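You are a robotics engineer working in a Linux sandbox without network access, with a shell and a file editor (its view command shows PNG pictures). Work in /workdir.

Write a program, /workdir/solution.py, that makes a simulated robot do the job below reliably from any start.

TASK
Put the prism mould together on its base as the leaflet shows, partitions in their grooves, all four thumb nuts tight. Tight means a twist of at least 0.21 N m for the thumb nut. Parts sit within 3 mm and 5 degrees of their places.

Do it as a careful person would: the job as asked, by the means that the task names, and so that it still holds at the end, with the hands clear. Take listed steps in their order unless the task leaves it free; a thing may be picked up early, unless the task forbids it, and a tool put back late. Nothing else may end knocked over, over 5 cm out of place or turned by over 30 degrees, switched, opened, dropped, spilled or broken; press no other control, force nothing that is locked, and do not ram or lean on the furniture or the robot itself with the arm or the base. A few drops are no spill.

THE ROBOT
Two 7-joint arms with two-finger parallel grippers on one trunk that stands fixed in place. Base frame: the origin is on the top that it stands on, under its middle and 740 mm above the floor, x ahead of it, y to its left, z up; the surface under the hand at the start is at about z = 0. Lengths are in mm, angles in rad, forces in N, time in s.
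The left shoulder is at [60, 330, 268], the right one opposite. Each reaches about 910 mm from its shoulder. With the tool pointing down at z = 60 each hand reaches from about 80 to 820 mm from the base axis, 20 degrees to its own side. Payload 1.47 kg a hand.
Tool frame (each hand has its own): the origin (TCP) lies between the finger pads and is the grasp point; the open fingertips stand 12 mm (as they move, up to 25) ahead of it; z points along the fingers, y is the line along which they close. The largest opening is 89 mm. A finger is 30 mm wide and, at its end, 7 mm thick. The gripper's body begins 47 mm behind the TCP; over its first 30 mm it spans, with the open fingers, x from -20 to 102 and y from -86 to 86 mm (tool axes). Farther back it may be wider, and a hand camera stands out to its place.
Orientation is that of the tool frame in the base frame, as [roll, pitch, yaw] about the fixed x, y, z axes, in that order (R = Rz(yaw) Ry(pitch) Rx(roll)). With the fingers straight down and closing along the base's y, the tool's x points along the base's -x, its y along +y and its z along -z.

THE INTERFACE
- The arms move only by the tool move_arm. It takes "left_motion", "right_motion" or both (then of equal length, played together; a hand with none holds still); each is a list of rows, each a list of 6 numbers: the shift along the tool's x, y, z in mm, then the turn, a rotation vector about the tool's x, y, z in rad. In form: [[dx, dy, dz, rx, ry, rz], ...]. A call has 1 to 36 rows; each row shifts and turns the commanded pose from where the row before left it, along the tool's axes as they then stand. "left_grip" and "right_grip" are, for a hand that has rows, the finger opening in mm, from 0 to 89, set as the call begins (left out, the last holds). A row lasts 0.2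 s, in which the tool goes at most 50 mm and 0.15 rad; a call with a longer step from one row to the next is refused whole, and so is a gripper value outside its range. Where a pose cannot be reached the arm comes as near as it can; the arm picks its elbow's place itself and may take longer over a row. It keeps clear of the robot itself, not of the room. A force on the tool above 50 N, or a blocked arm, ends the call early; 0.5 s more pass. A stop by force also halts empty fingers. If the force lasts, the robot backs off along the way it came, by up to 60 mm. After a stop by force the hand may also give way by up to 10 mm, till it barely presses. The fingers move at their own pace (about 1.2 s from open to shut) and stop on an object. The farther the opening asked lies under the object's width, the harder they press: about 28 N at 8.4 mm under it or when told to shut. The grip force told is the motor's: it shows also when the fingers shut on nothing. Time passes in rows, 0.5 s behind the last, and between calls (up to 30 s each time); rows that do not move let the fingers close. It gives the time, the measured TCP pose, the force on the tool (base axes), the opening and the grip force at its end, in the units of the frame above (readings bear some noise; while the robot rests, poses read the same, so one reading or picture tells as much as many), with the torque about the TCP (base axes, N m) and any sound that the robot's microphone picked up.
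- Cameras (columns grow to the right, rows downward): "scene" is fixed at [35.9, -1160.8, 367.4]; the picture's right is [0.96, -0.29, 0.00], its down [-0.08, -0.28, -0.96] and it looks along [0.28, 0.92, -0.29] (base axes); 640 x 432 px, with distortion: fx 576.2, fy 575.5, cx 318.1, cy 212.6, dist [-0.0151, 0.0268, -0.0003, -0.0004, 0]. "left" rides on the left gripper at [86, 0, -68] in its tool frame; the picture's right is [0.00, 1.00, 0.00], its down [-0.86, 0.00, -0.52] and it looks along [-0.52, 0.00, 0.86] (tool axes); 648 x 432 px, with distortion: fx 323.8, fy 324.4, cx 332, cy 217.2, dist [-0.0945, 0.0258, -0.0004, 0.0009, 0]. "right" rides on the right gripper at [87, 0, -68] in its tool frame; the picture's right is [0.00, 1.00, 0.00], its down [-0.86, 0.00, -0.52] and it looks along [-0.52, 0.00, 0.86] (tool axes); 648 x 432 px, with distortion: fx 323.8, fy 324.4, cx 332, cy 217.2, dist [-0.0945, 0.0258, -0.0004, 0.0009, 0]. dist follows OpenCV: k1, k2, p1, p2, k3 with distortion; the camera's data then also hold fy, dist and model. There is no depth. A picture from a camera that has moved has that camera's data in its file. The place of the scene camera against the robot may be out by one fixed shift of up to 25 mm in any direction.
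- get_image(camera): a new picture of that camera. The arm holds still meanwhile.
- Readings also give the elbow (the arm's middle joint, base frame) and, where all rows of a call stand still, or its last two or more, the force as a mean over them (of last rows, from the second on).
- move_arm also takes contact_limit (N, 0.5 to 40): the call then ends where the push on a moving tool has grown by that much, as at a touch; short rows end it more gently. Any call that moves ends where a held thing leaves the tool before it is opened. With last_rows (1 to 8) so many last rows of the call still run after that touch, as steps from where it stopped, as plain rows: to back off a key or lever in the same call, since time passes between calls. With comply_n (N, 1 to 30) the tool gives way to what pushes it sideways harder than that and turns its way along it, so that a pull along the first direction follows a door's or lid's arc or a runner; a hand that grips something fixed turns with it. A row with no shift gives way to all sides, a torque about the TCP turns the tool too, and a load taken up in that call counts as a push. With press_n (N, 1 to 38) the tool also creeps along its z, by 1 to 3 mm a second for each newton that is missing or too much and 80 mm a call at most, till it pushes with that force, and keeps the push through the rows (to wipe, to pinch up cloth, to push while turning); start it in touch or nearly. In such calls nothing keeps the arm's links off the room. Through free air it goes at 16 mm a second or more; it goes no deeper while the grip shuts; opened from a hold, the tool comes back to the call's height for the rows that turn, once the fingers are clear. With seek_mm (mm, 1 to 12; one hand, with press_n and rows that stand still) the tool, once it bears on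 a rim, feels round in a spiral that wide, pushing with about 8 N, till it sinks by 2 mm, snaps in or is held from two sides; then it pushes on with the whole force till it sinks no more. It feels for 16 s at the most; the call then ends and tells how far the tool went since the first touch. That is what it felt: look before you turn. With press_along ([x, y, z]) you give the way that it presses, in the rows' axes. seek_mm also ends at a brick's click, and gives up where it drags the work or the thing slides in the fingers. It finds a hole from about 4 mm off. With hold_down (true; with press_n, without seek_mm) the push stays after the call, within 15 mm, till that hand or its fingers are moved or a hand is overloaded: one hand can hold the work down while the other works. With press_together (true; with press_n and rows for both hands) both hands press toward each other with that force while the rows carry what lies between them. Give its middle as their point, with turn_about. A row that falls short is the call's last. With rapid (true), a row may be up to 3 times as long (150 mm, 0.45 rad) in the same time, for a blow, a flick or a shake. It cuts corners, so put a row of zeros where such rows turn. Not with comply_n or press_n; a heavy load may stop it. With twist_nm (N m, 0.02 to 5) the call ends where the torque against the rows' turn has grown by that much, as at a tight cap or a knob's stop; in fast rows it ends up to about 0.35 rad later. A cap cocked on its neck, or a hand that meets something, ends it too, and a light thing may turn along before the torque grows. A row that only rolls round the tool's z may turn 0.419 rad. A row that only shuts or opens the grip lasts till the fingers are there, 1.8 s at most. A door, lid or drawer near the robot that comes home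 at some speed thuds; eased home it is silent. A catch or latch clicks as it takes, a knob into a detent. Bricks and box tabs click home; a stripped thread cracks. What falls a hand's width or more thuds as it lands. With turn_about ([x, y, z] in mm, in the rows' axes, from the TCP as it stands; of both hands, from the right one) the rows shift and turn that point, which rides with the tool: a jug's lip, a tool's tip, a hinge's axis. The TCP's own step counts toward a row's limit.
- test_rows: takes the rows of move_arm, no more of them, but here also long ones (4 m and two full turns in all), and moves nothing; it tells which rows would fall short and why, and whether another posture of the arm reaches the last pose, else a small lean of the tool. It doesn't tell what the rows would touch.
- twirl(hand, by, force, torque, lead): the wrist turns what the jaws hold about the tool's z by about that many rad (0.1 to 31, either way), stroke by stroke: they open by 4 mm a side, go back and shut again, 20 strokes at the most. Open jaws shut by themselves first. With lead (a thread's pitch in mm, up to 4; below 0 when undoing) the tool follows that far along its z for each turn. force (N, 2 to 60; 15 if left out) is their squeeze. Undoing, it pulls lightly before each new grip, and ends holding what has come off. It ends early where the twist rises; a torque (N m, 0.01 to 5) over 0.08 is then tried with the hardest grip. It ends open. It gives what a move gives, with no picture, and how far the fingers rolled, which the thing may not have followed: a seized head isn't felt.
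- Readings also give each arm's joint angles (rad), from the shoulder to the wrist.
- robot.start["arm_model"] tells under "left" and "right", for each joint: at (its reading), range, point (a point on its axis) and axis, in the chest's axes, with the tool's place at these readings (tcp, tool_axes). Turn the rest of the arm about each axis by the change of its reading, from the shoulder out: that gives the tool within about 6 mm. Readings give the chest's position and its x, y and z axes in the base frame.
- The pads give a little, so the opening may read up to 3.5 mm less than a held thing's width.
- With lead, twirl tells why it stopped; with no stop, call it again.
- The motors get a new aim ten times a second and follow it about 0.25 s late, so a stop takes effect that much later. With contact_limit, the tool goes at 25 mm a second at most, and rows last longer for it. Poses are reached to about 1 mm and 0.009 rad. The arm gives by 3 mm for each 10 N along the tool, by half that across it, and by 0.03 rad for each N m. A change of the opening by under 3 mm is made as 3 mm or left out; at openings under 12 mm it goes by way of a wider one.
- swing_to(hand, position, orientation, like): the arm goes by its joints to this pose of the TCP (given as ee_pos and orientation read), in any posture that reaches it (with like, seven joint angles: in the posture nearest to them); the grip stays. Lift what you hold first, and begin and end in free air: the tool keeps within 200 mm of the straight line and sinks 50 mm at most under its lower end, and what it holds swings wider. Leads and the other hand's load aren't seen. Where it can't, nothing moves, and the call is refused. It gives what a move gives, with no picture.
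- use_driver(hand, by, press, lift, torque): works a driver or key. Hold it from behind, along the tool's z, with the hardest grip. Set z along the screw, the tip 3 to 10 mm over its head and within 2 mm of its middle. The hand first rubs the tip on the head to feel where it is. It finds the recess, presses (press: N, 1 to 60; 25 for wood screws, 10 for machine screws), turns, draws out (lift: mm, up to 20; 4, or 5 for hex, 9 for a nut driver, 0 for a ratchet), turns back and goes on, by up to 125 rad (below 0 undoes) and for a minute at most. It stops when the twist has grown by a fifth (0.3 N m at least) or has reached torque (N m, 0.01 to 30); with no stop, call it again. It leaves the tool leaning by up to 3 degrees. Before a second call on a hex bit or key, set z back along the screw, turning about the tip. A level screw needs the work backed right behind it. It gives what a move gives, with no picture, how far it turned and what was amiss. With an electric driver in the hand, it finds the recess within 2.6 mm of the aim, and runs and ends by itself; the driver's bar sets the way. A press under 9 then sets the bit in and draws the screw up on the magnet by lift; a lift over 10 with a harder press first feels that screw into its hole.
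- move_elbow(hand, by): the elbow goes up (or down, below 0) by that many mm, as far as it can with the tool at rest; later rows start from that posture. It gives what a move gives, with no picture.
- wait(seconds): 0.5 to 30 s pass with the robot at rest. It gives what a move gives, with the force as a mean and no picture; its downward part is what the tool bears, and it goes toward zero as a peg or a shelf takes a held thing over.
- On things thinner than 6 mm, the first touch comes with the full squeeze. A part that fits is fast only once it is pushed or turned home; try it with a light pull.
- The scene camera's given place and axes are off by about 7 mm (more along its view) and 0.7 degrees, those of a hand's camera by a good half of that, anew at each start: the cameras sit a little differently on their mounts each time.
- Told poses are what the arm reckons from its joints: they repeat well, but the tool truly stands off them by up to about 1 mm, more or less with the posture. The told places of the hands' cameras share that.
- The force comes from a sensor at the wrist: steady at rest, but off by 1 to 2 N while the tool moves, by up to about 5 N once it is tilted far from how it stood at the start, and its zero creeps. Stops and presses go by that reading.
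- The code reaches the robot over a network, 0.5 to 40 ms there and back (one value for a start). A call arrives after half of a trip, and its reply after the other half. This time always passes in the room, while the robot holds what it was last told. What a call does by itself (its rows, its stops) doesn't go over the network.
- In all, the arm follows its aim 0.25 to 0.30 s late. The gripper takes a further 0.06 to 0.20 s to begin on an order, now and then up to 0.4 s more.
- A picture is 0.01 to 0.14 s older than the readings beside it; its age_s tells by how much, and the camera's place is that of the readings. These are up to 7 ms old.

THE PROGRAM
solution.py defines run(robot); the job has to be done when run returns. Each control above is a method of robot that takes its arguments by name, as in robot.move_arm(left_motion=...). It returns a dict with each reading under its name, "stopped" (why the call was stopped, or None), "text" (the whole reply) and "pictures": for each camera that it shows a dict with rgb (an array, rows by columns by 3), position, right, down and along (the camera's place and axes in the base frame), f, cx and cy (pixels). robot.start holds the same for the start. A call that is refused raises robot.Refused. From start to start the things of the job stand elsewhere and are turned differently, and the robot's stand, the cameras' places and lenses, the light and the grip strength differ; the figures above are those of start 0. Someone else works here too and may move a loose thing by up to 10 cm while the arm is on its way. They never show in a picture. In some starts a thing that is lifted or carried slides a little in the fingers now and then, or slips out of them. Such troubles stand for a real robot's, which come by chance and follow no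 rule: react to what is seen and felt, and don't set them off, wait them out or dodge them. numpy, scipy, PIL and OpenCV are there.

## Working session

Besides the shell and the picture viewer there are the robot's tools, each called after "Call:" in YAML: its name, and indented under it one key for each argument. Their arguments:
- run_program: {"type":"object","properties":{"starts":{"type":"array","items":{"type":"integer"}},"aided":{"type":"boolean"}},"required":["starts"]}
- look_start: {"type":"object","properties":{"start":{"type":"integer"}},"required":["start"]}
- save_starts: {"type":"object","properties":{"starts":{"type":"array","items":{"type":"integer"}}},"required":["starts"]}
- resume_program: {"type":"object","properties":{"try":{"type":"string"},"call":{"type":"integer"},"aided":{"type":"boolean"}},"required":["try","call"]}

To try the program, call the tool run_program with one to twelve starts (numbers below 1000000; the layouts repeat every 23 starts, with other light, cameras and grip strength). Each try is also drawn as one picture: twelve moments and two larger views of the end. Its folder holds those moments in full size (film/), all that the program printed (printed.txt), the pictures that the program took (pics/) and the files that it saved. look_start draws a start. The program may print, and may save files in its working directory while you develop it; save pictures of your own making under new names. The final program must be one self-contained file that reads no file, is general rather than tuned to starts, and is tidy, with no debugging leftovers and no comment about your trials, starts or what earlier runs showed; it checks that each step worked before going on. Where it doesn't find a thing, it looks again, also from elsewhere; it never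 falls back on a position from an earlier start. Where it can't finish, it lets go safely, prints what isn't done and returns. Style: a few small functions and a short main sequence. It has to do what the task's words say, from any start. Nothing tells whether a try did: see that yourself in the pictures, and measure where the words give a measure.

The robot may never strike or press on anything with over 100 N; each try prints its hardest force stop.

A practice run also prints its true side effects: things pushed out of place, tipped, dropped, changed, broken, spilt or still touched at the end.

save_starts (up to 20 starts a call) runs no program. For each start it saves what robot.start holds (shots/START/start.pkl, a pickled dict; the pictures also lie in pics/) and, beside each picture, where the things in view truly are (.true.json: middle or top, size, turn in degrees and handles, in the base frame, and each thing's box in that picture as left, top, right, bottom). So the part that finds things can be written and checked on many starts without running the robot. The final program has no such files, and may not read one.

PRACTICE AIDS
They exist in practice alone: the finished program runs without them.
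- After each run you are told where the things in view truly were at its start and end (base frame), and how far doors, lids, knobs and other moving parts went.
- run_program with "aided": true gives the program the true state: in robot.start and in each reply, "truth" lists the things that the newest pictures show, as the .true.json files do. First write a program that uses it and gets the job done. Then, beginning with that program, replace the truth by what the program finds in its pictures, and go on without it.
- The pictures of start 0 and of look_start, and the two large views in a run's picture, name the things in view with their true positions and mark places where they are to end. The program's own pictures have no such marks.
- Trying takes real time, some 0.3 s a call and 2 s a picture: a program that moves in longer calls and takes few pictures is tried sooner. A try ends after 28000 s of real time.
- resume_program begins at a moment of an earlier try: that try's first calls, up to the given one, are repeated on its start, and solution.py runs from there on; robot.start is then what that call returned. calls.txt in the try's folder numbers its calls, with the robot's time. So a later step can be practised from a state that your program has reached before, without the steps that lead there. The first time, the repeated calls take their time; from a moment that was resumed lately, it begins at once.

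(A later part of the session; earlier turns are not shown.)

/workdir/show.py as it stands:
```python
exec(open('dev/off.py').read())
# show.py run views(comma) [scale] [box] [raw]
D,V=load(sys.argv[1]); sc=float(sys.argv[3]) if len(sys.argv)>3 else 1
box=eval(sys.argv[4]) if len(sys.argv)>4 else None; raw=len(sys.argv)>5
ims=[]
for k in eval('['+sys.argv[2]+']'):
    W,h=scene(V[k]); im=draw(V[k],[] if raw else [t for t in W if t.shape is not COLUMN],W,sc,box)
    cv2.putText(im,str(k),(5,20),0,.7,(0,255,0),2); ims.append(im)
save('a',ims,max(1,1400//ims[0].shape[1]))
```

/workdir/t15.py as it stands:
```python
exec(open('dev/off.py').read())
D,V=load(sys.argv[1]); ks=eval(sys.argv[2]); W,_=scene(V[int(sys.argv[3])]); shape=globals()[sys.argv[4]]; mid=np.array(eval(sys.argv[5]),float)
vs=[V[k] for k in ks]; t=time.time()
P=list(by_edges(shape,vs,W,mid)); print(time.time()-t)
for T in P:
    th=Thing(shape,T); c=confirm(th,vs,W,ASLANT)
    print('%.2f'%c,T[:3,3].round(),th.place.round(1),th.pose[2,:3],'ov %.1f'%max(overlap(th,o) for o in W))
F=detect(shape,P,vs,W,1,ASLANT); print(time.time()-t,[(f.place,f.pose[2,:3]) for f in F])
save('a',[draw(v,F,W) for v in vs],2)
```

Call:
run_program:
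  starts: [0,5,8,11,20,13,1,4]

```text
start 0: the program ran to its end; ended at 1000 s after 637 calls; force stops 0; side effects: none; picture: runs/030_start0/film.png
truly, at the start (base frame, mm): grooved end plate middle [171.0, -157.0, 20.0], turned -88.0 degrees; grooved end plate middle [244.0, -36.0, 20.0], turned 82.0 degrees; mould partition middle [380.0, 31.0, 20.0], turned -94.0 degrees; mould partition middle [425.0, -41.0, 20.0], turned -85.0 degrees; mould partition middle [373.0, -86.0, 20.0], turned -96.0 degrees; mould partition middle [383.0, -137.0, 20.0], turned -95.0 degrees; filling hopper middle [338.0, -582.0, 13.0], turned -88.0 degrees; spacer sleeve middle [469.0, -567.0, 13.0], turned -101.0 degrees; spacer sleeve middle [550.0, -549.0, 13.0], turned -77.0 degrees; spacer sleeve middle [499.0, -618.0, 13.0], turned -89.0 degrees; spacer sleeve middle [511.0, -559.0, 13.0], turned -96.0 degrees; thumb nut middle [86.0, -440.0, 8.0], turned -81.0 degrees; thumb nut middle [178.0, -566.0, 8.0], turned -58.0 degrees; thumb nut middle [182.0, -489.0, 8.0], turned -69.0 degrees; thumb nut middle [85.0, -597.0, 8.0], turned -112.0 degrees; leaflet middle [579.0, -300.0, 133.0], turned -90.0 degrees
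truly, at the end (base frame, mm): grooved end plate middle [223.0, -320.0, 35.0], turned -90.0 degrees; grooved end plate middle [396.0, -320.0, 35.0], turned 90.0 degrees; mould partition middle [310.0, -295.0, 35.0], turned -90.0 degrees; mould partition middle [310.0, -245.0, 35.0], turned 90.0 degrees; mould partition middle [310.0, -345.0, 35.0], turned -90.0 degrees; mould partition middle [310.0, -395.0, 35.0], turned 90.0 degrees; filling hopper middle [358.0, -461.0, 45.0], turned -85.0 degrees; spacer sleeve middle [469.0, -567.0, 13.0], turned -101.0 degrees; spacer sleeve middle [550.0, -549.0, 13.0], turned -77.0 degrees; spacer sleeve middle [499.0, -618.0, 13.0], turned -89.0 degrees; spacer sleeve middle [511.0, -559.0, 13.0], turned -96.0 degrees; thumb nut middle [86.0, -440.0, 8.0], turned -81.0 degrees; thumb nut middle [178.0, -566.0, 8.0], turned -58.0 degrees; thumb nut middle [182.0, -489.0, 8.0], turned -69.0 degrees; thumb nut middle [85.0, -597.0, 8.0], turned -112.0 degrees; mould base middle [310.0, -320.0, 51.0], turned -90.0 degrees
dropped on purpose
dropped on purpose
dropped on purpose
no hopper is seen
no hopper is seen
no hopper is seen
no hopper is seen
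GAVE UP could not put the hopper in its place

start 5: the program ran to its end; ended at 709 s after 447 calls; force stops 0; side effects: none; picture: runs/030_start5/film.png
truly, at the start (base frame, mm): grooved end plate middle [161.0, -52.0, 20.0], turned -89.0 degrees; grooved end plate middle [231.0, 1.0, 20.0], turned 77.0 degrees; mould partition middle [390.0, 72.0, 20.0], turned -90.0 degrees; mould partition middle [454.0, 27.0, 20.0], turned -93.0 degrees; mould partition middle [362.0, -15.0, 20.0], turned -83.0 degrees; mould partition middle [382.0, -64.0, 20.0], turned -95.0 degrees; filling hopper middle [332.0, -518.0, 13.0], turned -91.0 degrees; spacer sleeve middle [475.0, -503.0, 13.0], turned -93.0 degrees; spacer sleeve middle [467.0, -558.0, 13.0], turned -105.0 degrees; spacer sleeve middle [546.0, -593.0, 13.0], turned -64.0 degrees; spacer sleeve middle [567.0, -495.0, 13.0], turned -96.0 degrees; thumb nut middle [140.0, -432.0, 8.0], turned -98.0 degrees; thumb nut middle [160.0, -512.0, 8.0], turned -76.0 degrees; thumb nut middle [132.0, -583.0, 8.0], turned -97.0 degrees; thumb nut middle [68.0, -542.0, 8.0], turned -53.0 degrees; leaflet middle [579.0, -250.0, 133.0], turned -90.0 degrees
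truly, at the end (base frame, mm): grooved end plate middle [224.0, -270.0, 35.0], turned -90.0 degrees; grooved end plate middle [396.0, -270.0, 35.0], turned 90.0 degrees; mould partition middle [310.0, -195.0, 35.0], turned 90.0 degrees; mould partition middle [309.0, -245.0, 35.0], turned -90.0 degrees; mould partition middle [309.0, -295.0, 35.0], turned -90.0 degrees; mould partition middle [309.0, -345.0, 35.0], turned -90.0 degrees; filling hopper middle [310.0, -270.0, 68.0], turned -90.0 degrees; spacer sleeve middle [475.0, -503.0, 13.0], turned -93.0 degrees; spacer sleeve middle [467.0, -558.0, 13.0], turned -105.0 degrees; spacer sleeve middle [546.0, -593.0, 13.0], turned -64.0 degrees; spacer sleeve middle [567.0, -495.0, 13.0], turned -96.0 degrees; thumb nut middle [140.0, -432.0, 8.0], turned -98.0 degrees; thumb nut middle [160.0, -512.0, 8.0], turned -76.0 degrees; mould base middle [310.0, -270.0, 51.0], turned -90.0 degrees; leaflet middle [579.0, -250.0, 133.0], turned -90.0 degrees; tie bolt middle [360.0, 393.0, 98.0], turned -90.0 degrees
dropped on purpose
dropped on purpose
dropped on purpose
DONE

start 8: the program ran to its end; ended at 1004 s after 655 calls; force stops 0; side effects: none; picture: runs/030_start8/film.png
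truly, at the start (base frame, mm): grooved end plate middle [119.0, -112.0, 20.0], turned -110.0 degrees; grooved end plate middle [253.0, -61.0, 20.0], turned 86.0 degrees; mould partition middle [368.0, -10.0, 20.0], turned -73.0 degrees; mould partition middle [479.0, -86.0, 20.0], turned -98.0 degrees; mould partition middle [368.0, -135.0, 20.0], turned -90.0 degrees; mould partition middle [376.0, -184.0, 20.0], turned -96.0 degrees; filling hopper middle [315.0, -623.0, 13.0], turned -88.0 degrees; spacer sleeve middle [449.0, -609.0, 13.0], turned -96.0 degrees; spacer sleeve middle [589.0, -612.0, 13.0], turned -81.0 degrees; spacer sleeve middle [504.0, -722.0, 13.0], turned -95.0 degrees; spacer sleeve middle [461.0, -664.0, 13.0], turned -112.0 degrees; thumb nut middle [146.0, -489.0, 8.0], turned -96.0 degrees; thumb nut middle [79.0, -550.0, 8.0], turned -63.0 degrees; thumb nut middle [153.0, -622.0, 8.0], turned -123.0 degrees; thumb nut middle [87.0, -727.0, 8.0], turned -62.0 degrees; tie bolt middle [360.0, 293.0, 98.0], turned -90.0 degrees
truly, at the end (base frame, mm): grooved end plate middle [396.0, -370.0, 35.0], turned -90.0 degrees; grooved end plate middle [224.0, -370.0, 35.0], turned -90.0 degrees; mould partition middle [311.0, -295.0, 35.0], turned -90.0 degrees; mould partition middle [310.0, -345.0, 35.0], turned 90.0 degrees; mould partition middle [310.0, -395.0, 35.0], turned -90.0 degrees; mould partition middle [311.0, -445.0, 35.0], turned 90.0 degrees; filling hopper middle [310.0, -371.0, 68.0], turned -90.0 degrees; spacer sleeve middle [449.0, -609.0, 13.0], turned -96.0 degrees; spacer sleeve middle [589.0, -612.0, 13.0], turned -81.0 degrees; spacer sleeve middle [504.0, -722.0, 13.0], turned -95.0 degrees; spacer sleeve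 middle [461.0, -664.0, 13.0], turned -112.0 degrees; thumb nut middle [146.0, -489.0, 8.0], turned -96.0 degrees; thumb nut middle [79.0, -550.0, 8.0], turned -63.0 degrees; thumb nut middle [153.0, -622.0, 8.0], turned -123.0 degrees; thumb nut middle [87.0, -727.0, 8.0], turned -62.0 degrees; mould base middle [310.0, -370.0, 51.0], turned -90.0 degrees
dropped on purpose
the partition doesn't go into its place
the partition slipped out of the fingers
dropped on purpose
the right hand didn't get there (None)
dropped on purpose
DONE

start 11: the program ran to its end; ended at 714 s after 450 calls; force stops 0; side effects: none; picture: runs/030_start11/film.png
truly, at the start (base frame, mm): grooved end plate middle [163.0, -89.0, 20.0], turned -93.0 degrees; grooved end plate middle [218.0, -71.0, 20.0], turned 88.0 degrees; mould partition middle [336.0, -42.0, 20.0], turned -98.0 degrees; mould partition middle [431.0, -89.0, 20.0], turned -86.0 degrees; mould partition middle [358.0, -137.0, 20.0], turned -85.0 degrees; mould partition middle [365.0, -212.0, 20.0], turned -93.0 degrees; filling hopper middle [339.0, -681.0, 13.0], turned -92.0 degrees; spacer sleeve middle [468.0, -597.0, 13.0], turned -120.0 degrees; spacer sleeve middle [555.0, -608.0, 13.0], turned -103.0 degrees; spacer sleeve middle [604.0, -666.0, 13.0], turned -94.0 degrees; spacer sleeve middle [492.0, -677.0, 13.0], turned -107.0 degrees; thumb nut middle [64.0, -435.0, 8.0], turned -89.0 degrees; thumb nut middle [144.0, -612.0, 8.0], turned -123.0 degrees; thumb nut middle [163.0, -671.0, 8.0], turned -72.0 degrees; thumb nut middle [169.0, -758.0, 8.0], turned -72.0 degrees; leaflet middle [565.0, -330.0, 133.0], turned -91.0 degrees
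truly, at the end (base frame, mm): grooved end plate middle [223.0, -370.0, 35.0], turned -90.0 degrees; grooved end plate middle [396.0, -370.0, 35.0], turned -90.0 degrees; mould partition middle [309.0, -296.0, 35.0], turned -90.0 degrees; mould partition middle [309.0, -345.0, 35.0], turned -90.0 degrees; mould partition middle [309.0, -395.0, 35.0], turned 90.0 degrees; mould partition middle [310.0, -445.0, 35.0], turned -90.0 degrees; filling hopper middle [309.0, -370.0, 68.0], turned -90.0 degrees; spacer sleeve middle [468.0, -597.0, 13.0], turned -120.0 degrees; spacer sleeve middle [555.0, -608.0, 13.0], turned -103.0 degrees; spacer sleeve middle [604.0, -666.0, 13.0], turned -94.0 degrees; spacer sleeve middle [492.0, -677.0, 13.0], turned -107.0 degrees; thumb nut middle [64.0, -435.0, 8.0], turned -89.0 degrees; thumb nut middle [144.0, -612.0, 8.0], turned -123.0 degrees; thumb nut middle [163.0, -671.0, 8.0], turned -72.0 degrees; thumb nut middle [169.0, -758.0, 8.0], turned -72.0 degrees; mould base middle [310.0, -370.0, 51.0], turned -90.0 degrees
dropped on purpose
dropped on purpose
dropped on purpose
DONE

start 20: the program crashed; ended at 400 s after 254 calls; force stops 0; side effects: pm wall2 is still touched; picture: runs/030_start20/film.png
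truly, at the start (base frame, mm): grooved end plate middle [156.0, -107.0, 20.0], turned -79.0 degrees; grooved end plate middle [241.0, -88.0, 20.0], turned 96.0 degrees; mould partition middle [394.0, 11.0, 20.0], turned -128.0 degrees; mould partition middle [407.0, -82.0, 20.0], turned -100.0 degrees; mould partition middle [379.0, -219.0, 20.0], turned -90.0 degrees; mould partition middle [364.0, -159.0, 20.0], turned -73.0 degrees; filling hopper middle [321.0, -648.0, 13.0], turned -95.0 degrees; spacer sleeve middle [472.0, -614.0, 13.0], turned -80.0 degrees; spacer sleeve middle [530.0, -641.0, 13.0], turned -100.0 degrees; spacer sleeve middle [492.0, -721.0, 13.0], turned -65.0 degrees; spacer sleeve middle [476.0, -657.0, 13.0], turned -82.0 degrees; thumb nut middle [86.0, -451.0, 8.0], turned -84.0 degrees; thumb nut middle [138.0, -540.0, 8.0], turned -111.0 degrees; thumb nut middle [71.0, -636.0, 8.0], turned -56.0 degrees; thumb nut middle [177.0, -629.0, 8.0], turned -66.0 degrees; tie bolt middle [420.0, 293.0, 98.0], turned -90.0 degrees
truly, at the end (base frame, mm): grooved end plate middle [223.0, -370.0, 35.0], turned -90.0 degrees; grooved end plate middle [396.0, -370.0, 35.0], turned 90.0 degrees; mould partition middle [309.0, -345.0, 35.0], turned -90.0 degrees; mould partition middle [311.0, -394.0, 35.0], turned -90.0 degrees; mould partition middle [365.0, -192.0, 5.0], turned 44.0 degrees; mould partition middle [311.0, -445.0, 35.0], turned -90.0 degrees; filling hopper middle [321.0, -648.0, 13.0], turned -95.0 degrees; spacer sleeve middle [472.0, -614.0, 13.0], turned -80.0 degrees; spacer sleeve middle [530.0, -641.0, 13.0], turned -100.0 degrees; spacer sleeve middle [492.0, -721.0, 13.0], turned -65.0 degrees; spacer sleeve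 middle [476.0, -657.0, 13.0], turned -82.0 degrees; thumb nut middle [86.0, -451.0, 8.0], turned -84.0 degrees; thumb nut middle [138.0, -540.0, 8.0], turned -111.0 degrees; thumb nut middle [71.0, -636.0, 8.0], turned -56.0 degrees; thumb nut middle [177.0, -629.0, 8.0], turned -66.0 degrees; mould base middle [310.0, -370.0, 51.0], turned -90.0 degrees
dropped on purpose
Traceback (most recent call last):
  File "solution.py", line 1505, in run
    K[0]=k; snapshot(job,str(k)); job.mount(shape,seat)
                                  ~~~~~~~~~^^^^^^^^^^^^
  File "solution.py", line 1373, in mount
    self.persist(step, TRIES, f'put the {shape.name} in its place')
    ~~~~~~~~~~~~^^^^^^^^^^^^^^^^^^^^^^^^^^^^^^^^^^^^^^^^^^^^^^^^^^^
  File "solution.py", line 1360, in persist
    if step(attempt > 0):
       ~~~~^^^^^^^^^^^^^
  File "solution.py", line 1371, in step
    return self.find_in_seat(shape, seat) or self.advance(shape, seat)
                                             ~~~~~~~~~~~~^^^^^^^^^^^^^
  File "solution.py", line 1347, in advance
    self.stand_up(things[0])
    ~~~~~~~~~~~~~^^^^^^^^^^^
  File "solution.py", line 1298, in stand_up
    hand_over(self.hand, self.helper, thing, self.free_spots(thing, 340 * X))
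    ~~~~~~~~~^^^^^^^^^^^^^^^^^^^^^^^^^^^^^^^^^^^^^^^^^^^^^^^^^^^^^^^^^^^^^^^^
  File "solution.py", line 1058, in hand_over
    giver.move(pick(giver, [thing], fallen_grasps(shape), meetings).route[-1])
               ~~~~^^^^^^^^^^^^^^^^^^^^^^^^^^^^^^^^^^^^^^^^^^^^^^^^
  File "solution.py", line 1049, in pick
    hand.move(*trip.route[3:-1])
    ~~~~~~~~~^^^^^^^^^^^^^^^^^^^
  File "solution.py", line 1497, in move
    i=rng.choice(near); _move(self,*goals[:i//8+1],dense[i])
  File "numpy/random/_generator.pyx", line 869, in numpy.random._generator.Generator.choice
ValueError: a cannot be empty unless no samples are taken

start 13: the program ran to its end; ended at 486 s after 281 calls; force stops 0; side effects: none; picture: runs/030_start13/film.png
truly, at the start (base frame, mm): grooved end plate middle [725.0, 323.0, 20.0], turned 160.0 degrees; grooved end plate middle [774.0, 214.0, 20.0], turned -17.0 degrees; mould partition middle [868.0, -5.0, 20.0], turned 162.0 degrees; mould partition middle [810.0, 49.0, 20.0], turned -178.0 degrees; mould partition middle [681.0, 49.0, 20.0], turned -179.0 degrees; mould partition middle [713.0, 19.0, 20.0], turned -178.0 degrees; filling hopper middle [255.0, 61.0, 13.0], turned 179.0 degrees; spacer sleeve middle [291.0, -69.0, 13.0], turned -178.0 degrees; spacer sleeve middle [254.0, -130.0, 13.0], turned 175.0 degrees; spacer sleeve middle [249.0, -172.0, 13.0], turned -149.0 degrees; spacer sleeve middle [248.0, -77.0, 13.0], turned 180.0 degrees; thumb nut middle [486.0, 242.0, 8.0], turned -174.0 degrees; thumb nut middle [400.0, 323.0, 8.0], turned 163.0 degrees; thumb nut middle [308.0, 196.0, 8.0], turned -154.0 degrees; thumb nut middle [188.0, 285.0, 8.0], turned 150.0 degrees; leaflet middle [553.0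, -170.0, 133.0], turned -177.0 degrees
truly, at the end (base frame, mm): grooved end plate middle [530.0, 176.0, 35.0], turned -180.0 degrees; grooved end plate middle [531.0, 4.0, 35.0], turned 0.0 degrees; mould partition middle [868.0, -5.0, 20.0], turned 162.0 degrees; mould partition middle [810.0, 49.0, 20.0], turned -178.0 degrees; mould partition middle [605.0, 90.0, 35.0], turned -180.0 degrees; mould partition middle [555.0, 90.0, 35.0], turned -180.0 degrees; filling hopper middle [255.0, 61.0, 13.0], turned 179.0 degrees; spacer sleeve middle [291.0, -69.0, 13.0], turned -178.0 degrees; spacer sleeve middle [254.0, -130.0, 13.0], turned 175.0 degrees; spacer sleeve middle [249.0, -172.0, 13.0], turned -149.0 degrees; spacer sleeve middle [248.0, -77.0, 13.0], turned 180.0 degrees; thumb nut middle [486.0, 242.0, 8.0], turned -174.0 degrees; thumb nut middle [400.0, 323.0, 8.0], turned 163.0 degrees; thumb nut middle [308.0, 196.0, 8.0], turned -154.0 degrees; thumb nut middle [188.0, 285.0, 8.0], turned 150.0 degrees; long basalt piece middle [244.0, -600.0, 26.0], turned 0.0 degrees
dropped on purpose
the left hand didn't get there (None)
GAVE UP could not put the partition in its place

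start 1: the program ran to its end; ended at 295 s after 169 calls; force stops 0; side effects: none; picture: runs/030_start1/film.png
truly, at the start (base frame, mm): grooved end plate middle [206.0, -109.0, 20.0], turned 65.0 degrees; mould partition middle [360.0, -14.0, 20.0], turned -94.0 degrees; mould partition middle [372.0, -85.0, 20.0], turned -100.0 degrees; mould partition middle [381.0, -141.0, 20.0], turned -89.0 degrees; mould partition middle [376.0, -184.0, 20.0], turned -92.0 degrees; filling hopper middle [324.0, -665.0, 13.0], turned -95.0 degrees; spacer sleeve middle [481.0, -607.0, 13.0], turned -87.0 degrees; spacer sleeve middle [506.0, -682.0, 13.0], turned -95.0 degrees; spacer sleeve middle [481.0, -749.0, 13.0], turned -90.0 degrees; spacer sleeve middle [539.0, -596.0, 13.0], turned -65.0 degrees; thumb nut middle [137.0, -503.0, 8.0], turned -127.0 degrees; thumb nut middle [79.0, -515.0, 8.0], turned -121.0 degrees; thumb nut middle [175.0, -665.0, 8.0], turned -111.0 degrees; thumb nut middle [70.0, -625.0, 8.0], turned -118.0 degrees; leaflet middle [579.0, -350.0, 133.0], turned -90.0 degrees; tie bolt middle [480.0, 293.0, 98.0], turned -90.0 degrees
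truly, at the end (base frame, mm): grooved end plate middle [366.0, -354.0, 22.0], turned 165.0 degrees; grooved end plate middle [223.0, -370.0, 35.0], turned -90.0 degrees; mould partition middle [360.0, -14.0, 20.0], turned -94.0 degrees; mould partition middle [372.0, -85.0, 20.0], turned -100.0 degrees; mould partition middle [381.0, -141.0, 20.0], turned -89.0 degrees; mould partition middle [376.0, -184.0, 20.0], turned -92.0 degrees; filling hopper middle [324.0, -665.0, 13.0], turned -95.0 degrees; spacer sleeve middle [481.0, -607.0, 13.0], turned -87.0 degrees; spacer sleeve middle [506.0, -682.0, 13.0], turned -95.0 degrees; spacer sleeve middle [481.0, -749.0, 13.0], turned -90.0 degrees; spacer sleeve middle [539.0, -596.0, 13.0], turned -65.0 degrees; thumb nut middle [137.0, -503.0, 8.0], turned -127.0 degrees; thumb nut middle [79.0, -515.0, 8.0], turned -121.0 degrees; thumb nut middle [175.0, -665.0, 8.0], turned -111.0 degrees; thumb nut middle [70.0, -625.0, 8.0], turned -118.0 degrees; mould base middle [310.0, -370.0, 51.0], turned -90.0 degrees
dropped on purpose
the right hand didn't get there (None)
the right hand didn't get there (None)
GAVE UP could not put the end plate in its place

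start 4: the program ran to its end; ended at 379 s after 218 calls; force stops 0; side effects: none; picture: runs/030_start4/film.png
truly, at the start (base frame, mm): grooved end plate middle [159.0, -135.0, 20.0], turned -80.0 degrees; grooved end plate middle [228.0, -119.0, 20.0], turned 89.0 degrees; mould partition middle [435.0, -3.0, 20.0], turned -62.0 degrees; mould partition middle [447.0, -86.0, 20.0], turned -92.0 degrees; mould partition middle [367.0, -153.0, 20.0], turned -90.0 degrees; mould partition middle [365.0, -201.0, 20.0], turned -78.0 degrees; filling hopper middle [326.0, -628.0, 13.0], turned -98.0 degrees; spacer sleeve middle [480.0, -590.0, 13.0], turned -94.0 degrees; spacer sleeve middle [493.0, -643.0, 13.0], turned -95.0 degrees; spacer sleeve middle [542.0, -706.0, 13.0], turned -124.0 degrees; spacer sleeve middle [532.0, -593.0, 13.0], turned -102.0 degrees; thumb nut middle [178.0, -540.0, 8.0], turned -96.0 degrees; thumb nut middle [65.0, -543.0, 8.0], turned -104.0 degrees; thumb nut middle [147.0, -640.0, 8.0], turned -82.0 degrees; thumb nut middle [77.0, -598.0, 8.0], turned -109.0 degrees; tie bolt middle [480.0, 293.0, 98.0], turned -90.0 degrees
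truly, at the end (base frame, mm): grooved end plate middle [338.0, -229.0, 9.0], turned 180.0 degrees; grooved end plate middle [224.0, -369.0, 35.0], turned -90.0 degrees; mould partition middle [435.0, -3.0, 20.0], turned -62.0 degrees; mould partition middle [447.0, -86.0, 20.0], turned -92.0 degrees; mould partition middle [367.0, -153.0, 20.0], turned -90.0 degrees; mould partition middle [364.0, -193.0, 20.0], turned -83.0 degrees; filling hopper middle [326.0, -628.0, 13.0], turned -98.0 degrees; spacer sleeve middle [480.0, -590.0, 13.0], turned -94.0 degrees; spacer sleeve middle [493.0, -643.0, 13.0], turned -95.0 degrees; spacer sleeve middle [542.0, -706.0, 13.0], turned -124.0 degrees; spacer sleeve middle [532.0, -593.0, 13.0], turned -102.0 degrees; thumb nut middle [65.0, -543.0, 8.0], turned -104.0 degrees; thumb nut middle [147.0, -640.0, 8.0], turned -82.0 degrees; thumb nut middle [77.0, -598.0, 8.0], turned -109.0 degrees; mould base middle [310.0, -370.0, 51.0], turned -90.0 degrees; leaflet middle [573.0, -341.0, 133.0], turned -89.0 degrees
dropped on purpose
the right hand didn't get there (None)
the right hand didn't get there (None)
GAVE UP could not put the end plate in its place
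```

```bash
cd /workdir; for s in 1 4 13; do echo == $s; grep -v "swing\|level\|aimed\|felt" runs/030_start$s/log.txt | sed -n '/DROP/,$p' | sed -E "s/\('(lea|hop|sle|thu)', -?[0-9]+, -?[0-9]+\),? ?//g" | uniq | cut -c1-280 | tail -42; done
```

```text
== 1
#### DROP end plate [ 363. -265.  124.]
[v17 c76] TROUBLE dropped on purpose [ 367. -271.  164.] 128.00 
[v27 c110] stock [('par', 371, -85), ('par', 375, -183), ('par', 380, -141), ('par', 359, -14), ('end_', 385, -279, 22, array([ 0.02, -1.  ,  0.01]))]
[v27 c113] drag end plate 0 [ 378. -297.   63.] [ -0. -35.   0.]
[v28 c122] TROUBLE the right hand didn't get there (None) [ 378. -333.  112.] 213.00 
[v38 c157] stock [('par', 371, -85), ('par', 375, -183), ('par', 380, -141), ('par', 359, -14), ('end_', 385, -307, 22, array([ 0.03, -1.  , -0.  ]))]
[v38 c160] drag end plate 0 [ 385. -320.   62.] [-18. -30.   0.]
[v39 c169] TROUBLE the right hand didn't get there (None) [ 376. -336.  112.] 294.70 
== 4
#### DROP end plate [ 338. -231.  123.]
[v17 c76] TROUBLE dropped on purpose [ 344. -232.  163.] 131.50 
[v31 c122] stock [('par', 367, -153, 0, array([-0.,  0.,  1.])), ('par', 447, -86, 0, array([-0.,  0.,  1.])), ('par', 435, -3, 0, array([-0., -0.,  1.])), ('par', 363, -195, 0, array([-0.,  0.,  1.]))]
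[v43 c159] stock [('par', 367, -153, 0, array([-0.,  0.,  1.])), ('par', 447, -86, 0, array([-0.,  0.,  1.])), ('par', 435, -3, 0, array([-0., -0.,  1.])), ('par', 363, -195, 0, array([-0.,  0.,  1.])), ('end_', 358, -256, 24, array([-0.  , -0.93, -0.38]))]
[v43 c162] drag end plate 0 [ 363. -244.   60.] [-35.   0.   0.]
[v44 c171] TROUBLE the right hand didn't get there (None) [ 337. -258.  101.] 300.20 
[v54 c206] stock [('par', 367, -153, 0, array([-0.,  0.,  1.])), ('par', 447, -86, 0, array([0., 0., 1.])), ('par', 435, -3, 0, array([-0., -0.,  1.])), ('par', 364, -193, 0, array([ 0., -0.,  1.])), ('end_', 367, -210, 9, array([-0., -1.,  0.]))]
[v54 c209] drag end plate 0 [ 367. -222.   46.] [-35.   0.   0.]
[v55 c218] TROUBLE the right hand didn't get there (None) [ 331. -206.  100.] 379.20 
== 13
#### DROP end plate [591. 207. 123.]
[v16 c69] TROUBLE dropped on purpose [585. 209. 163.] 125.70 
[v25 c100] stock [('par', 712, 19), ('par', 681, 49), ('par', 809, 49), ('par', 868, -5), ('end', 592, 212, -1, array([ 0., -0.,  1.]))]
[v25 c103] trip end plate [592. 212.  -1.] [529. 175.  13.] lean -0.25 cost 13.01
[v26 c105] hover 0.96 D[0.02 0.2  0.03] r[-0.  -0.   0.7]
[v26 c108] gripped 12.10 28.1 [0.1 0.2 0.2] D[-0.13  0.06  0.22] r[-1.3 -1.9 -0.8]
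[v27 c109] held 0.94 D[-0.03  0.66  0.16] r[-1.4 -2.1 -0.3] 0.73 12.10
[v28 c112] slide [np.float32(0.94), np.float32(0.92), np.float32(0.89), np.float32(0.88), np.float32(0.6)] D[ 0.08 -0.15 -0.16] r[-0.  -0.   0.3]
[v28 c112] mould 0.88 D[-0.5  -0.62  0.03] r[-0.  0.  1.]
[v29 c121] mould 0.85 D[0.15 0.29 0.02] r[-0.  -0.   0.2]
[v29 c121] placed [0.95 0.78 0.69] D[-0.33 -0.22  0.14] r[ 0.1 -0.9  0.3]
#### snapshot 2 call 122 clock 224.9
[v29 c125] drag partition 24 [714. -30.  40.] [  0. 140.   0.]
[v34 c149] stock [('par', 714, 158), ('par', 681, 49), ('par', 810, 49), ('par', 868, -5), ]
[v34 c152] trip partition [681.  49.  -3.] [604.  89.  13.] lean -0.30 cost 11.63
[v35 c154] hover 0.94 D[-0.22  0.73  0.02] r[-0.  -0.1 -0.3]
[v35 c157] gripped 10.10 27.4 [ 0.  -0.7 -0.1] D[-0.05  0.4   0.97] r[-3.5  1.2  0.4]
[v36 c158] held 0.75 D[ 0.22  0.42 -0.04] r[-3.5  1.3  0.5] 0.56 10.10
[v37 c161] slide [np.float32(0.73), np.float32(0.77), np.float32(0.76), np.float32(0.71), np.float32(0.64)] D[ 0.02  0.01 -4.58] r[ 0.  -0.  -0.1]
[v37 c161] mould 0.90 D[ 0.42 -0.21  0.18] r[-0.   0.1 -1.5]
[v38 c169] mould 0.91 D[ 0.16 -0.07  0.06] r[-0.1  0.2  0.9]
[v38 c169] placed [0.99 0.85 0.79] D[-0.39 -0.12 -0.05] r[0.  0.2 1.5]
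#### snapshot 3 call 170 clock 297.9
[v38 c173] trip partition [714. 158.  -3.] [554.  89.  13.] lean -0.30 cost 10.90
[v39 c175] hover 0.92 D[ 0.37  0.78 -0.06] r[-0.  -0.1 -4.1]
[v39 c178] gripped 10.10 28.4 [ 0.6 -0.9  0.1] D[-0.7   0.38  0.47] r[ 2.   1.6 -1.6]
[v40 c179] held 0.73 D[0.85 0.48 0.01] r[ 2.   1.6 -1.9] 0.40 10.10
[v41 c182] slide [np.float32(0.71), np.float32(0.76), np.float32(0.83), np.float32(0.82), np.float32(0.48)] D[ 0.   0.2 -5. ] r[ 0.  -0.  -0.2]
[v41 c182] mould 0.93 D[-0.16  0.09  0.01] r[-0.  -0.1 -0.1]
[v42 c194] mould 0.92 D[ 0.63 -0.25 -0.46] r[-0.1  0.   0. ]
[v42 c194] placed [0.87 0.71 0.57] D[-0.1   0.14 -0.04] r[-0.   0.  -0.1]
#### snapshot 4 call 195 clock 330.6
[v42 c198] drag partition 0 [803.  53.  65.] [-121.   70.    0.]
[v43 c206] TROUBLE the left hand didn't get there (None) [670. 131.  76.] 351.20 
[v52 c238] stock [('par', 867, -5, -3, array([-0.,  0.,  1.])), ('par', 809, 49, -4, array([-0.  ,  0.02,  1.  ]))]
[v57 c257] stock [('par', 867, -5, -3, array([-0.,  0.,  1.])), ('par', 809, 49, -3, array([-0.  ,  0.02,  1.  ]))]
[v62 c278] stock [('par', 868, -5, -3, array([-0.,  0.,  1.])), ('par', 809, 49, -3, array([-0.  ,  0.02,  1.  ]))]
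```

```bash
cd /workdir; f(){ grep -v "swing" runs/030_start$1/log.txt | sed -E "s/\('(lea|hop|sle|thu)', -?[0-9]+, -?[0-9]+\),? ?//g" | uniq | cut -c1-230; }; echo == 8; f 8 | grep -n "TROUBLE\|DROP\|stock\|drag\|trip\|snapshot" | cut -c1-200; echo == 20; f 20 | tail -22;  echo == 0; f 0 | tail -12
```

```text
== 8
1:[v10 c37] stock [('end', 254, -60), ('end', 119, -111), ('par', 368, -9), ('par', 369, -134), ('par', 376, -184), ('par', 479, -85), ]
2:#### snapshot 0 call 37 clock 40.1
3:[v10 c40] drag end plate 26 [254. -60.  48.] [-30. -17.   0.]
4:[v16 c68] stock [('end', 224, -77), ('end', 119, -111), ('par', 368, -8), ('par', 369, -134), ('par', 376, -184), ('par', 480, -85), ]
5:[v16 c71] trip end plate [224. -77.  -2.] [ 225. -370.   14.] lean -0.39 cost 21.55
20:#### snapshot 1 call 97 clock 158.7
21:[v21 c100] trip end plate [ 119. -111.   -2.] [ 396. -370.   15.] lean -0.25 cost 19.64
25:#### DROP end plate [ 391. -346.  123.]
26:[v24 c111] TROUBLE dropped on purpose [ 392. -352.  163.] 180.60 
27:[v34 c146] stock [('par', 368, -9), ('par', 370, -134), ('par', 376, -183), ('par', 480, -85), ('end_', 342, -339, 21, array([ 0.01, -1.  ,  0.01]))]
28:[v34 c149] trip end plate [ 342. -339.   21.] [300. -60. 150.] lean 0.00 cost 17.68
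33:[v37 c163] trip end plate [301. -56. 147.] [240. -50.   0.] lean -0.30 cost 17.21
35:[v43 c198] stock [('par', 368, -9), ('par', 369, -134), ('par', 376, -184), ('par', 480, -85), ('end', 241, -49, 0, array([0.01, 0.  , 1.  ]))]
36:[v43 c201] trip end plate [241. -49.  -0.] [ 396. -370.   15.] lean -0.25 cost 18.61
48:#### snapshot 2 call 221 clock 367.1
49:[v47 c224] trip partition [ 376. -184.   -1.] [ 311. -445.   14.] lean -0.30 cost 15.97
61:#### snapshot 3 call 245 clock 404.0
62:[v51 c249] trip partition [ 369. -134.   -1.] [ 311. -395.   14.] lean -0.30 cost 14.08
93:[v60 c298] TROUBLE the partition doesn't go into its place [ 317. -394.   73.] 494.20 
94:[v70 c336] stock [('par', 368, -9, 0, array([ 0., -0.,  1.])), ('par', 480, -85, 0, array([0., 0., 1.])), ('par', 369, -134, -1, array([ 0., -0.,  1.]))]
95:[v70 c340] trip partition [ 369. -134.   -1.] [ 311. -395.   14.] lean -0.30 cost 15.15
99:[v73 c348] TROUBLE the partition slipped out of the fingers [ 376. -134.  108.] 565.90 
100:[v83 c383] stock [('par', 368, -9, 0, array([ 0., -0.,  1.])), ('par', 479, -85, 0, array([0., 0., 1.])), ('par', 367, -138, -1, array([ 0., -0.,  1.]))]
101:[v83 c387] trip partition [ 367. -138.   -1.] [ 311. -395.   14.] lean -0.30 cost 14.93
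113:#### snapshot 4 call 408 clock 650.0
114:[v87 c411] trip partition [368.  -9.  -0.] [ 310. -344.   14.] lean -0.30 cost 15.35
118:#### DROP partition [ 368. -252.  126.]
119:[v90 c421] TROUBLE dropped on purpose [ 375. -250.  165.] 669.40 
120:[v100 c456] stock [('par', 479, -85, 0, array([0., 0., 1.])), ('par_', 364, -203, 4, array([ 0.,  1., -0.]))]
121:[v100 c459] drag partition 0 [ 366. -214.   37.] [-35.  61.   0.]
122:[v101 c468] TROUBLE the right hand didn't get there (None) [ 331. -137.   94.] 734.90 
123:[v107 c491] stock [('par', 480, -85, 0, array([0., 0., 1.])), ('par_', 335, -141, 4, array([0., 1., 0.]))]
124:[v107 c494] trip partition [480. -85.   0.] [ 310. -344.   14.] lean -0.30 cost 19.24
136:#### snapshot 5 call 513 clock 793.6
137:[v111 c516] trip partition [ 335. -181.    4.] [380. -60. 150.] lean 0.00 cost 10.50
142:[v114 c529] trip partition [378. -59. 149.] [340.   0.   0.] lean -0.30 cost 14.07
144:[v120 c564] stock [('par', 342, -1, 1, array([-0., -0.,  1.]))]
145:[v120 c567] trip partition [342.  -1.   1.] [ 310. -295.   14.] lean -0.30 cost 15.31
157:#### snapshot 6 call 585 clock 902.8
158:[v124 c588] trip hopper [ 317. -623.   -2.] [ 310. -370.   53.] lean 0.10 cost 16.69
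162:#### DROP hopper [ 334. -447.  123.]
163:[v127 c598] TROUBLE dropped on purpose [ 337. -447.  150.] 921.80 
164:[v137 c633] stock [('hop', 336, -448, 53, array([-0., -0.,  1.]))]
165:[v137 c636] trip hopper [ 336. -448.   53.] [ 310. -370.   53.] lean -0.15 cost 11.84
== 20
[v43 c189] placed [0.96 0.95 0.84] D[ 0.49  0.25 -0.04] r[-0.1  0.2  1.5]
#### snapshot 4 call 190 clock 310.0
[v43 c193] trip partition [394.  11.  -0.] [ 309. -345.   14.] lean -0.30 cost 16.75
[v44 c195] hover 0.81 D[ 1.35 -0.82 -0.11] r[ 0.   0.1 -0.1]
[v44 c198] gripped 9.90 27.6 [ 0.5 -0.1  0.1] D[ 0.47  0.47 -0.04] r[-7.1 -1.   1. ]
[v45 c199] held 0.72 D[-1.3   0.06 -0.07] r[-7.1 -1.1  0.4] 0.34 9.90
[v46 c203] slide [np.float32(0.61), np.float32(0.59), np.float32(0.57), np.float32(0.52), np.float32(0.49)] D[-0.02 -0.02  0.15] r[0.  0.  0.1]
[v46 c203] mould 0.87 D[-0.01  0.05 -0.19] r[ 0.2 -0.   0.6]
[v46 c204] aimed D[ 0.54 -0.06  0.02] r[-2.5 -1.5  0.5] [ 0.4 -0.3 -5.1] [ 0.04  0.02 -0.01]
[v46 c205] level 2.50 False D[ 0.46 -0.25  1.58] r[-1.9 -8.5 -1.4] 4.20 [ 2.8  0.  -0.9] [ 0.07  0.29 -0.05]
[v46 c207] level 2.50 False D[ 0.14 -0.56  0.32] r[-2.2 -0.5 -0.5] 0.40 [ 2.1 -0.9 -4.7] [ 0.09  0.   -0.12]
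[v46 c208] level 5.50 False D[ 0.57 -0.26 -0.39] r[-4.5 -2.5  0.5] 0.30 [ 1.8 -0.8 -4.8] [ 0.07  0.01 -0.03]
[v46 c209] felt [ 0.12 -0.04  0.66] [ 0.3 -1.2  0.3] [ 0.08  0.06 -0.05]
[v47 c213] mould 0.86 D[0.05 0.41 0.11] r[-0.1 -0.1  1.1]
[v47 c213] placed [0.97 0.94 0.91] D[-0.45  0.11 -0.03] r[-0.   0.1  4.4]
#### snapshot 5 call 214 clock 345.7
[v47 c217] drag partition 0 [ 377. -214.   37.] [-17.  30.   0.]
[v53 c245] stock [('par_', 365, -172, 4, array([-0.,  1., -0.]))]
[v53 c248] trip partition [ 362. -212.    4.] [380. -60. 150.] lean 0.00 cost 11.02
[v54 c250] hover 0.93 D[ 0.36 -0.4  -0.04] r[0.2 0.7 0.3]
[v54 c253] gripped 40.00 27.5 [-0.7 -0.8  2.2] D[ 0.79 -0.61  1.39] r[-1.  -1.1  3.2]
[v55 c254] held 0.69 D[-0.54 -0.31  0.28] r[-1.  -2.9  3.2] 19.78 40.00
== 0
[v110 c453] stock []
[v122 c489] stock []
[v123 c492] placed [0.34 0.4  0.37] D[ 2.05 -0.94 -0.09] r[0.  0.2 0.4]
[v124 c493] TROUBLE no hopper is seen [ 341. -352.  238.] 781.30 
[v134 c525] stock []
[v146 c561] stock []
[v147 c564] placed [0.36 0.41 0.38] D[ 2.   -0.89 -0.06] r[ 0.1 -0.   0.5]
[v148 c565] TROUBLE no hopper is seen [ 341. -352.  239.] 887.80 
[v158 c597] stock []
[v170 c633] stock []
[v171 c636] placed [0.36 0.4  0.36] D[ 2.17 -0.92 -0.06] r[0.1 0.2 0.6]
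[v172 c637] TROUBLE no hopper is seen [ 341. -352.  239.] 999.70 
```

```bash
cd /workdir; f(){ grep -v "swing" runs/030_start$1/log.txt | sed -E "s/\('(lea|hop|sle|thu)', -?[0-9]+, -?[0-9]+\),? ?//g" | uniq | cut -c1-200; }; f 8 | sed -n 62,93p;  f 20 | grep -n "TROUBLE\|DROP\|stock\|drag\|trip\|snapshot" | cut -c1-200; f 0 | grep -A3 "DROP hop"; python3 show.py 030_start0 106,107,108,109 1 None raw
```

```text
[v51 c249] trip partition [ 369. -134.   -1.] [ 311. -395.   14.] lean -0.30 cost 14.08
[v52 c251] hover 0.79 D[-0.16 -0.43 -0.13] r[ 0.  -0.1  1.1]
[v52 c254] gripped 9.90 26.3 [ 0.5 -0.2  0.3] D[-0.13 -0.31 -0.02] r[-0.1 -0.3 -0.8]
[v53 c255] held 0.69 D[ 0.14 -0.53  0.01] r[-0.1 -0.4 -1.2] -0.52 9.90
[v54 c258] slide [np.float32(0.38), np.float32(0.72), np.float32(0.72), np.float32(0.7), np.float32(0.51)] D[ 0.01  0.05 -5.25] r[ 0. -0. -0.]
[v54 c258] mould 0.89 D[0.82 0.38 0.28] r[ 0.  -0.1  0.5]
[v54 c263] aimed D[-0.16 -0.34 -0.11] r[3.9 3.  0.3] [ 0.5 -0.3 -4.8] [ 0.03  0.03 -0.01]
[v54 c264] level 2.50 False D[-0.57 -0.24  0.19] r[ 2.5  3.  -1.8] 0.50 [-0.1 -0.3 -4.3] [ 0.   -0.06 -0.01]
[v54 c265] level 5.50 False D[-0.22 -0.44  0.4 ] r[3.9 3.  0.3] -0.10 [ 0.   0.  -4.9] [-0.01 -0.03  0.  ]
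[v54 c266] felt [-0.39  0.34 19.44] [-0.7 -0.1 -4.6] [-0.05 -0.04 -0.02]
[v54 c268] felt [-0.69  0.34 17.34] [-1.6 -2.  -2.7] [-0.03  0.14 -0.03]
[v54 c270] felt [-1.09  0.04 16.44] [-2.3 -0.4 -3.9] [ 0.    0.1  -0.07]
[v55 c272] slide [np.float32(0.58), np.float32(0.56), np.float32(0.55), np.float32(0.57), np.float32(0.51)] D[ 0.02 -0.11 -1.33] r[-0. -0.  0.]
[v56 c274] slide [np.float32(0.59), np.float32(0.58), np.float32(0.52), np.float32(0.38), np.float32(0.31)] D[ 0.02 -0.05  0.46] r[-0.  0.  0.]
[v56 c274] mould 0.89 D[-0.23  0.   -0.35] r[ 0.  -0.1  0.3]
[v56 c276] aimed D[-0.12 -0.01 -0.12] r[-4.3  0.   3.2] [ 0.2 -0.2 -4.7] [ 0.03 -0.01 -0.01]
[v56 c277] level 2.50 False D[-0.63 -0.21 -0.17] r[-4.3  0.   3.2] -0.20 [-0.7 -0.3 -4.9] [ 0.03 -0.11 -0.01]
[v56 c278] level 5.50 False D[ 0.   -0.01 -0.18] r[-4.3  2.   3.2] -0.30 [ 0.1 -0.4 -5. ] [ 0.   -0.03 -0.02]
[v56 c279] felt [-0.95  0.01 15.62] [-2.8 -0.3 -3.4] [-0.04 -0.05 -0.03]
[v56 c281] felt [-0.95 -0.09 15.52] [-3.6 -0.8 -3.1] [-0.01 -0.07 -0.04]
[v56 c283] felt [-1.35 -0.19 15.12] [-3.4 -0.3 -4. ] [-0.03 -0.04 -0.04]
[v57 c285] slide [np.float32(0.62), np.float32(0.53), np.float32(0.5), np.float32(0.41), np.float32(0.31)] D[ 0.04  0.01 -0.29] r[ 0. -0.  0.]
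[v58 c287] slide [np.float32(0.62), np.float32(0.49), np.float32(0.51), np.float32(0.4), np.float32(0.17)] D[0.03 0.04 0.  ] r[ 0.  -0.  -0.1]
[v58 c287] mould 0.88 D[ 0.1  -0.13 -0.14] r[ 0.  -0.1 -0.3]
[v58 c288] aimed D[0.27 0.15 0.07] r[-4.   1.1  1.9] [ 0.1  0.3 -4.9] [-0.07 -0.02  0.02]
[v58 c289] level 2.50 False D[-0.2   0.25 -0.08] r[-5.5  1.1  0. ] 0.10 [-0.1 -0.1 -4.8] [ 0.01 -0.06 -0.01]
[v58 c290] level 5.50 False D[-0.03 -0.25  0.39] r[-5.5  1.1  0. ] 0.10 [-0.3 -0.5 -4.8] [-0.02 -0.04 -0.02]
[v58 c291] felt [-1.22 -0.45 14.88] [-3.2 -0.6 -2.9] [-0.02 -0.08  0.01]
[v58 c293] felt [-1.32 -0.65 14.48] [-3.7 -0.1 -3.9] [-0.04 -0.03  0.  ]
[v58 c295] felt [-1.22 -0.05 13.68] [-3.9  0.5 -3.8] [-0.02 -0.06  0.04]
[v59 c297] slide [np.float32(0.61), np.float32(0.6), np.float32(0.54), np.float32(0.5), np.float32(0.46)] D[ 0.01 -0.05 -0.8 ] r[-0.   0.  -0.1]
[v60 c298] TROUBLE the partition doesn't go into its place [ 317. -394.   73.] 494.20 
1:[v10 c37] stock [('end', 156, -107), ('end', 240, -87), ('par', 379, -218), ('par', 363, -159), ('par', 406, -82), ('par', 393, 11), ]
2:#### snapshot 0 call 37 clock 41.1
3:[v10 c41] trip end plate [ 156. -107.   -0.] [ 224. -369.   14.] lean -0.25 cost 18.76
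15:#### snapshot 1 call 63 clock 107.8
16:[v14 c66] trip end plate [240. -87.  -1.] [ 397. -371.   14.] lean -0.25 cost 18.03
20:#### DROP end plate [ 366. -226.  124.]
21:[v17 c76] TROUBLE dropped on purpose [ 367. -232.  163.] 125.50 
22:[v31 c122] stock [('par', 364, -159, -1, array([ 0., -0.,  1.])), ('par', 407, -81, 0, array([ 0., -0.,  1.])), ('par', 394, 11, 0, array([ 0., -0.,  1.])), ('end', 363, -292, 15, array([ 0., -0., 
23:[v31 c125] trip end plate [ 363. -292.   15.] [ 397. -371.   14.] lean -0.25 cost 13.25
35:#### snapshot 2 call 144 clock 241.6
36:[v35 c148] trip partition [ 364. -159.   -1.] [ 310. -446.   14.] lean -0.30 cost 16.16
48:#### snapshot 3 call 166 clock 273.2
49:[v39 c172] trip partition [407. -81.  -0.] [ 310. -395.   14.] lean -0.30 cost 19.39
61:#### snapshot 4 call 190 clock 310.0
62:[v43 c193] trip partition [394.  11.  -0.] [ 309. -345.   14.] lean -0.30 cost 16.75
75:#### snapshot 5 call 214 clock 345.7
76:[v47 c217] drag partition 0 [ 377. -214.   37.] [-17.  30.   0.]
77:[v53 c245] stock [('par_', 365, -172, 4, array([-0.,  1., -0.]))]
78:[v53 c248] trip partition [ 362. -212.    4.] [380. -60. 150.] lean 0.00 cost 11.02
#### DROP hopper [ 352. -445.  124.]
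[v76 c345] TROUBLE dropped on purpose [ 356. -446.  151.] 566.70 
[v86 c381] stock []
[v98 c417] stock []
```

View /workdir/v/a.png

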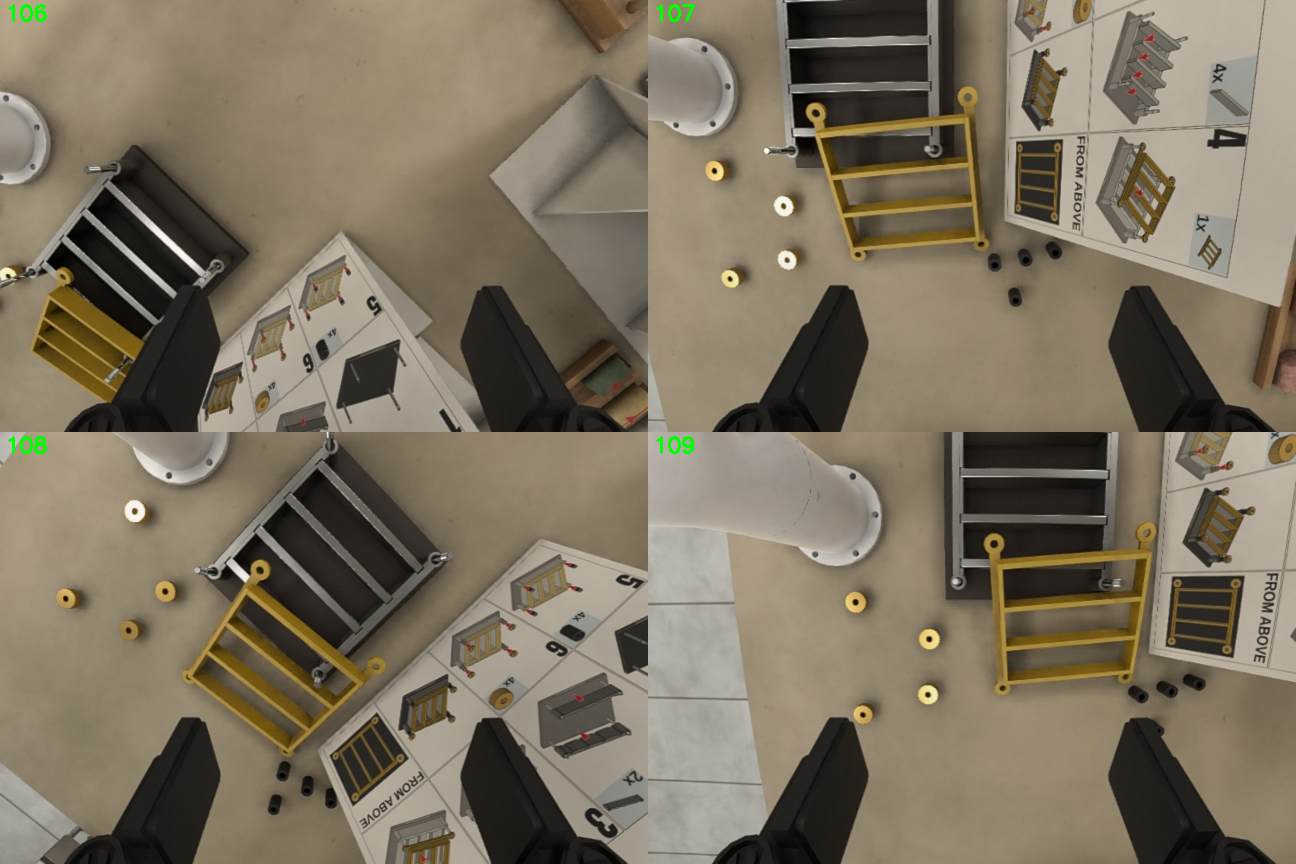

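```bash
cd /workdir; python3 show.py 030_start8 53,54,55,58 1; sed -i 's/c=confirm(th,vs,W,ASLANT)/c=confirm(th,vs,W)/; s/F=detect(shape,P,vs,W,1,ASLANT)/F=detect(shape,P,vs,W,1)/' t15.py; cp v/a.png v/b.png; python3 t15.py 030_start0 [107,108,109,110] 110 HOPPER "(352,-445,0)"
```

```text
4.110931634902954
0.97 [ 357. -458.   31.] [ 356.8 -457.6   31.2] [-0.3  -0.02  0.95] ov 2.8
0.97 [ 357. -458.   31.] [ 356.8 -457.6   31.2] [-0.3  -0.02  0.95] ov 2.8
0.97 [ 357. -458.   31.] [ 356.8 -457.6   31.2] [-0.3  -0.02  0.95] ov 2.8
0.97 [ 357. -458.   31.] [ 356.8 -457.6   31.2] [-0.3  -0.02  0.95] ov 2.8
0.97 [ 357. -458.   31.] [ 356.8 -457.6   31.2] [-0.3  -0.02  0.95] ov 2.8
0.97 [ 357. -458.   31.] [ 356.8 -457.6   31.2] [-0.3  -0.02  0.95] ov 2.8
0.97 [ 357. -458.   31.] [ 356.8 -457.6   31.2] [-0.3  -0.02  0.95] ov 2.8
0.97 [ 357. -458.   31.] [ 356.8 -457.6   31.2] [-0.3  -0.02  0.95] ov 2.8
0.97 [ 357. -458.   31.] [ 356.8 -457.6   31.2] [-0.3  -0.02  0.95] ov 2.8
0.97 [ 357. -458.   31.] [ 356.8 -457.6   31.2] [-0.3  -0.02  0.95] ov 2.8
0.97 [ 357. -458.   31.] [ 356.8 -457.6   31.2] [-0.3  -0.02  0.95] ov 2.8
0.97 [ 357. -458.   31.] [ 356.8 -457.6   31.2] [-0.3  -0.02  0.95] ov 2.8
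0.97 [ 357. -458.   31.] [ 356.8 -457.6   31.2] [-0.3  -0.02  0.95] ov 2.8
0.97 [ 357. -458.   31.] [ 356.8 -457.6   31.2] [-0.3  -0.02  0.95] ov 2.8
0.97 [ 357. -458.   31.] [ 356.8 -457.6   31.2] [-0.3  -0.02  0.95] ov 2.8
0.97 [ 357. -458.   31.] [ 356.8 -457.6   31.2] [-0.3  -0.02  0.95] ov 2.8
9.94374680519104 []
```

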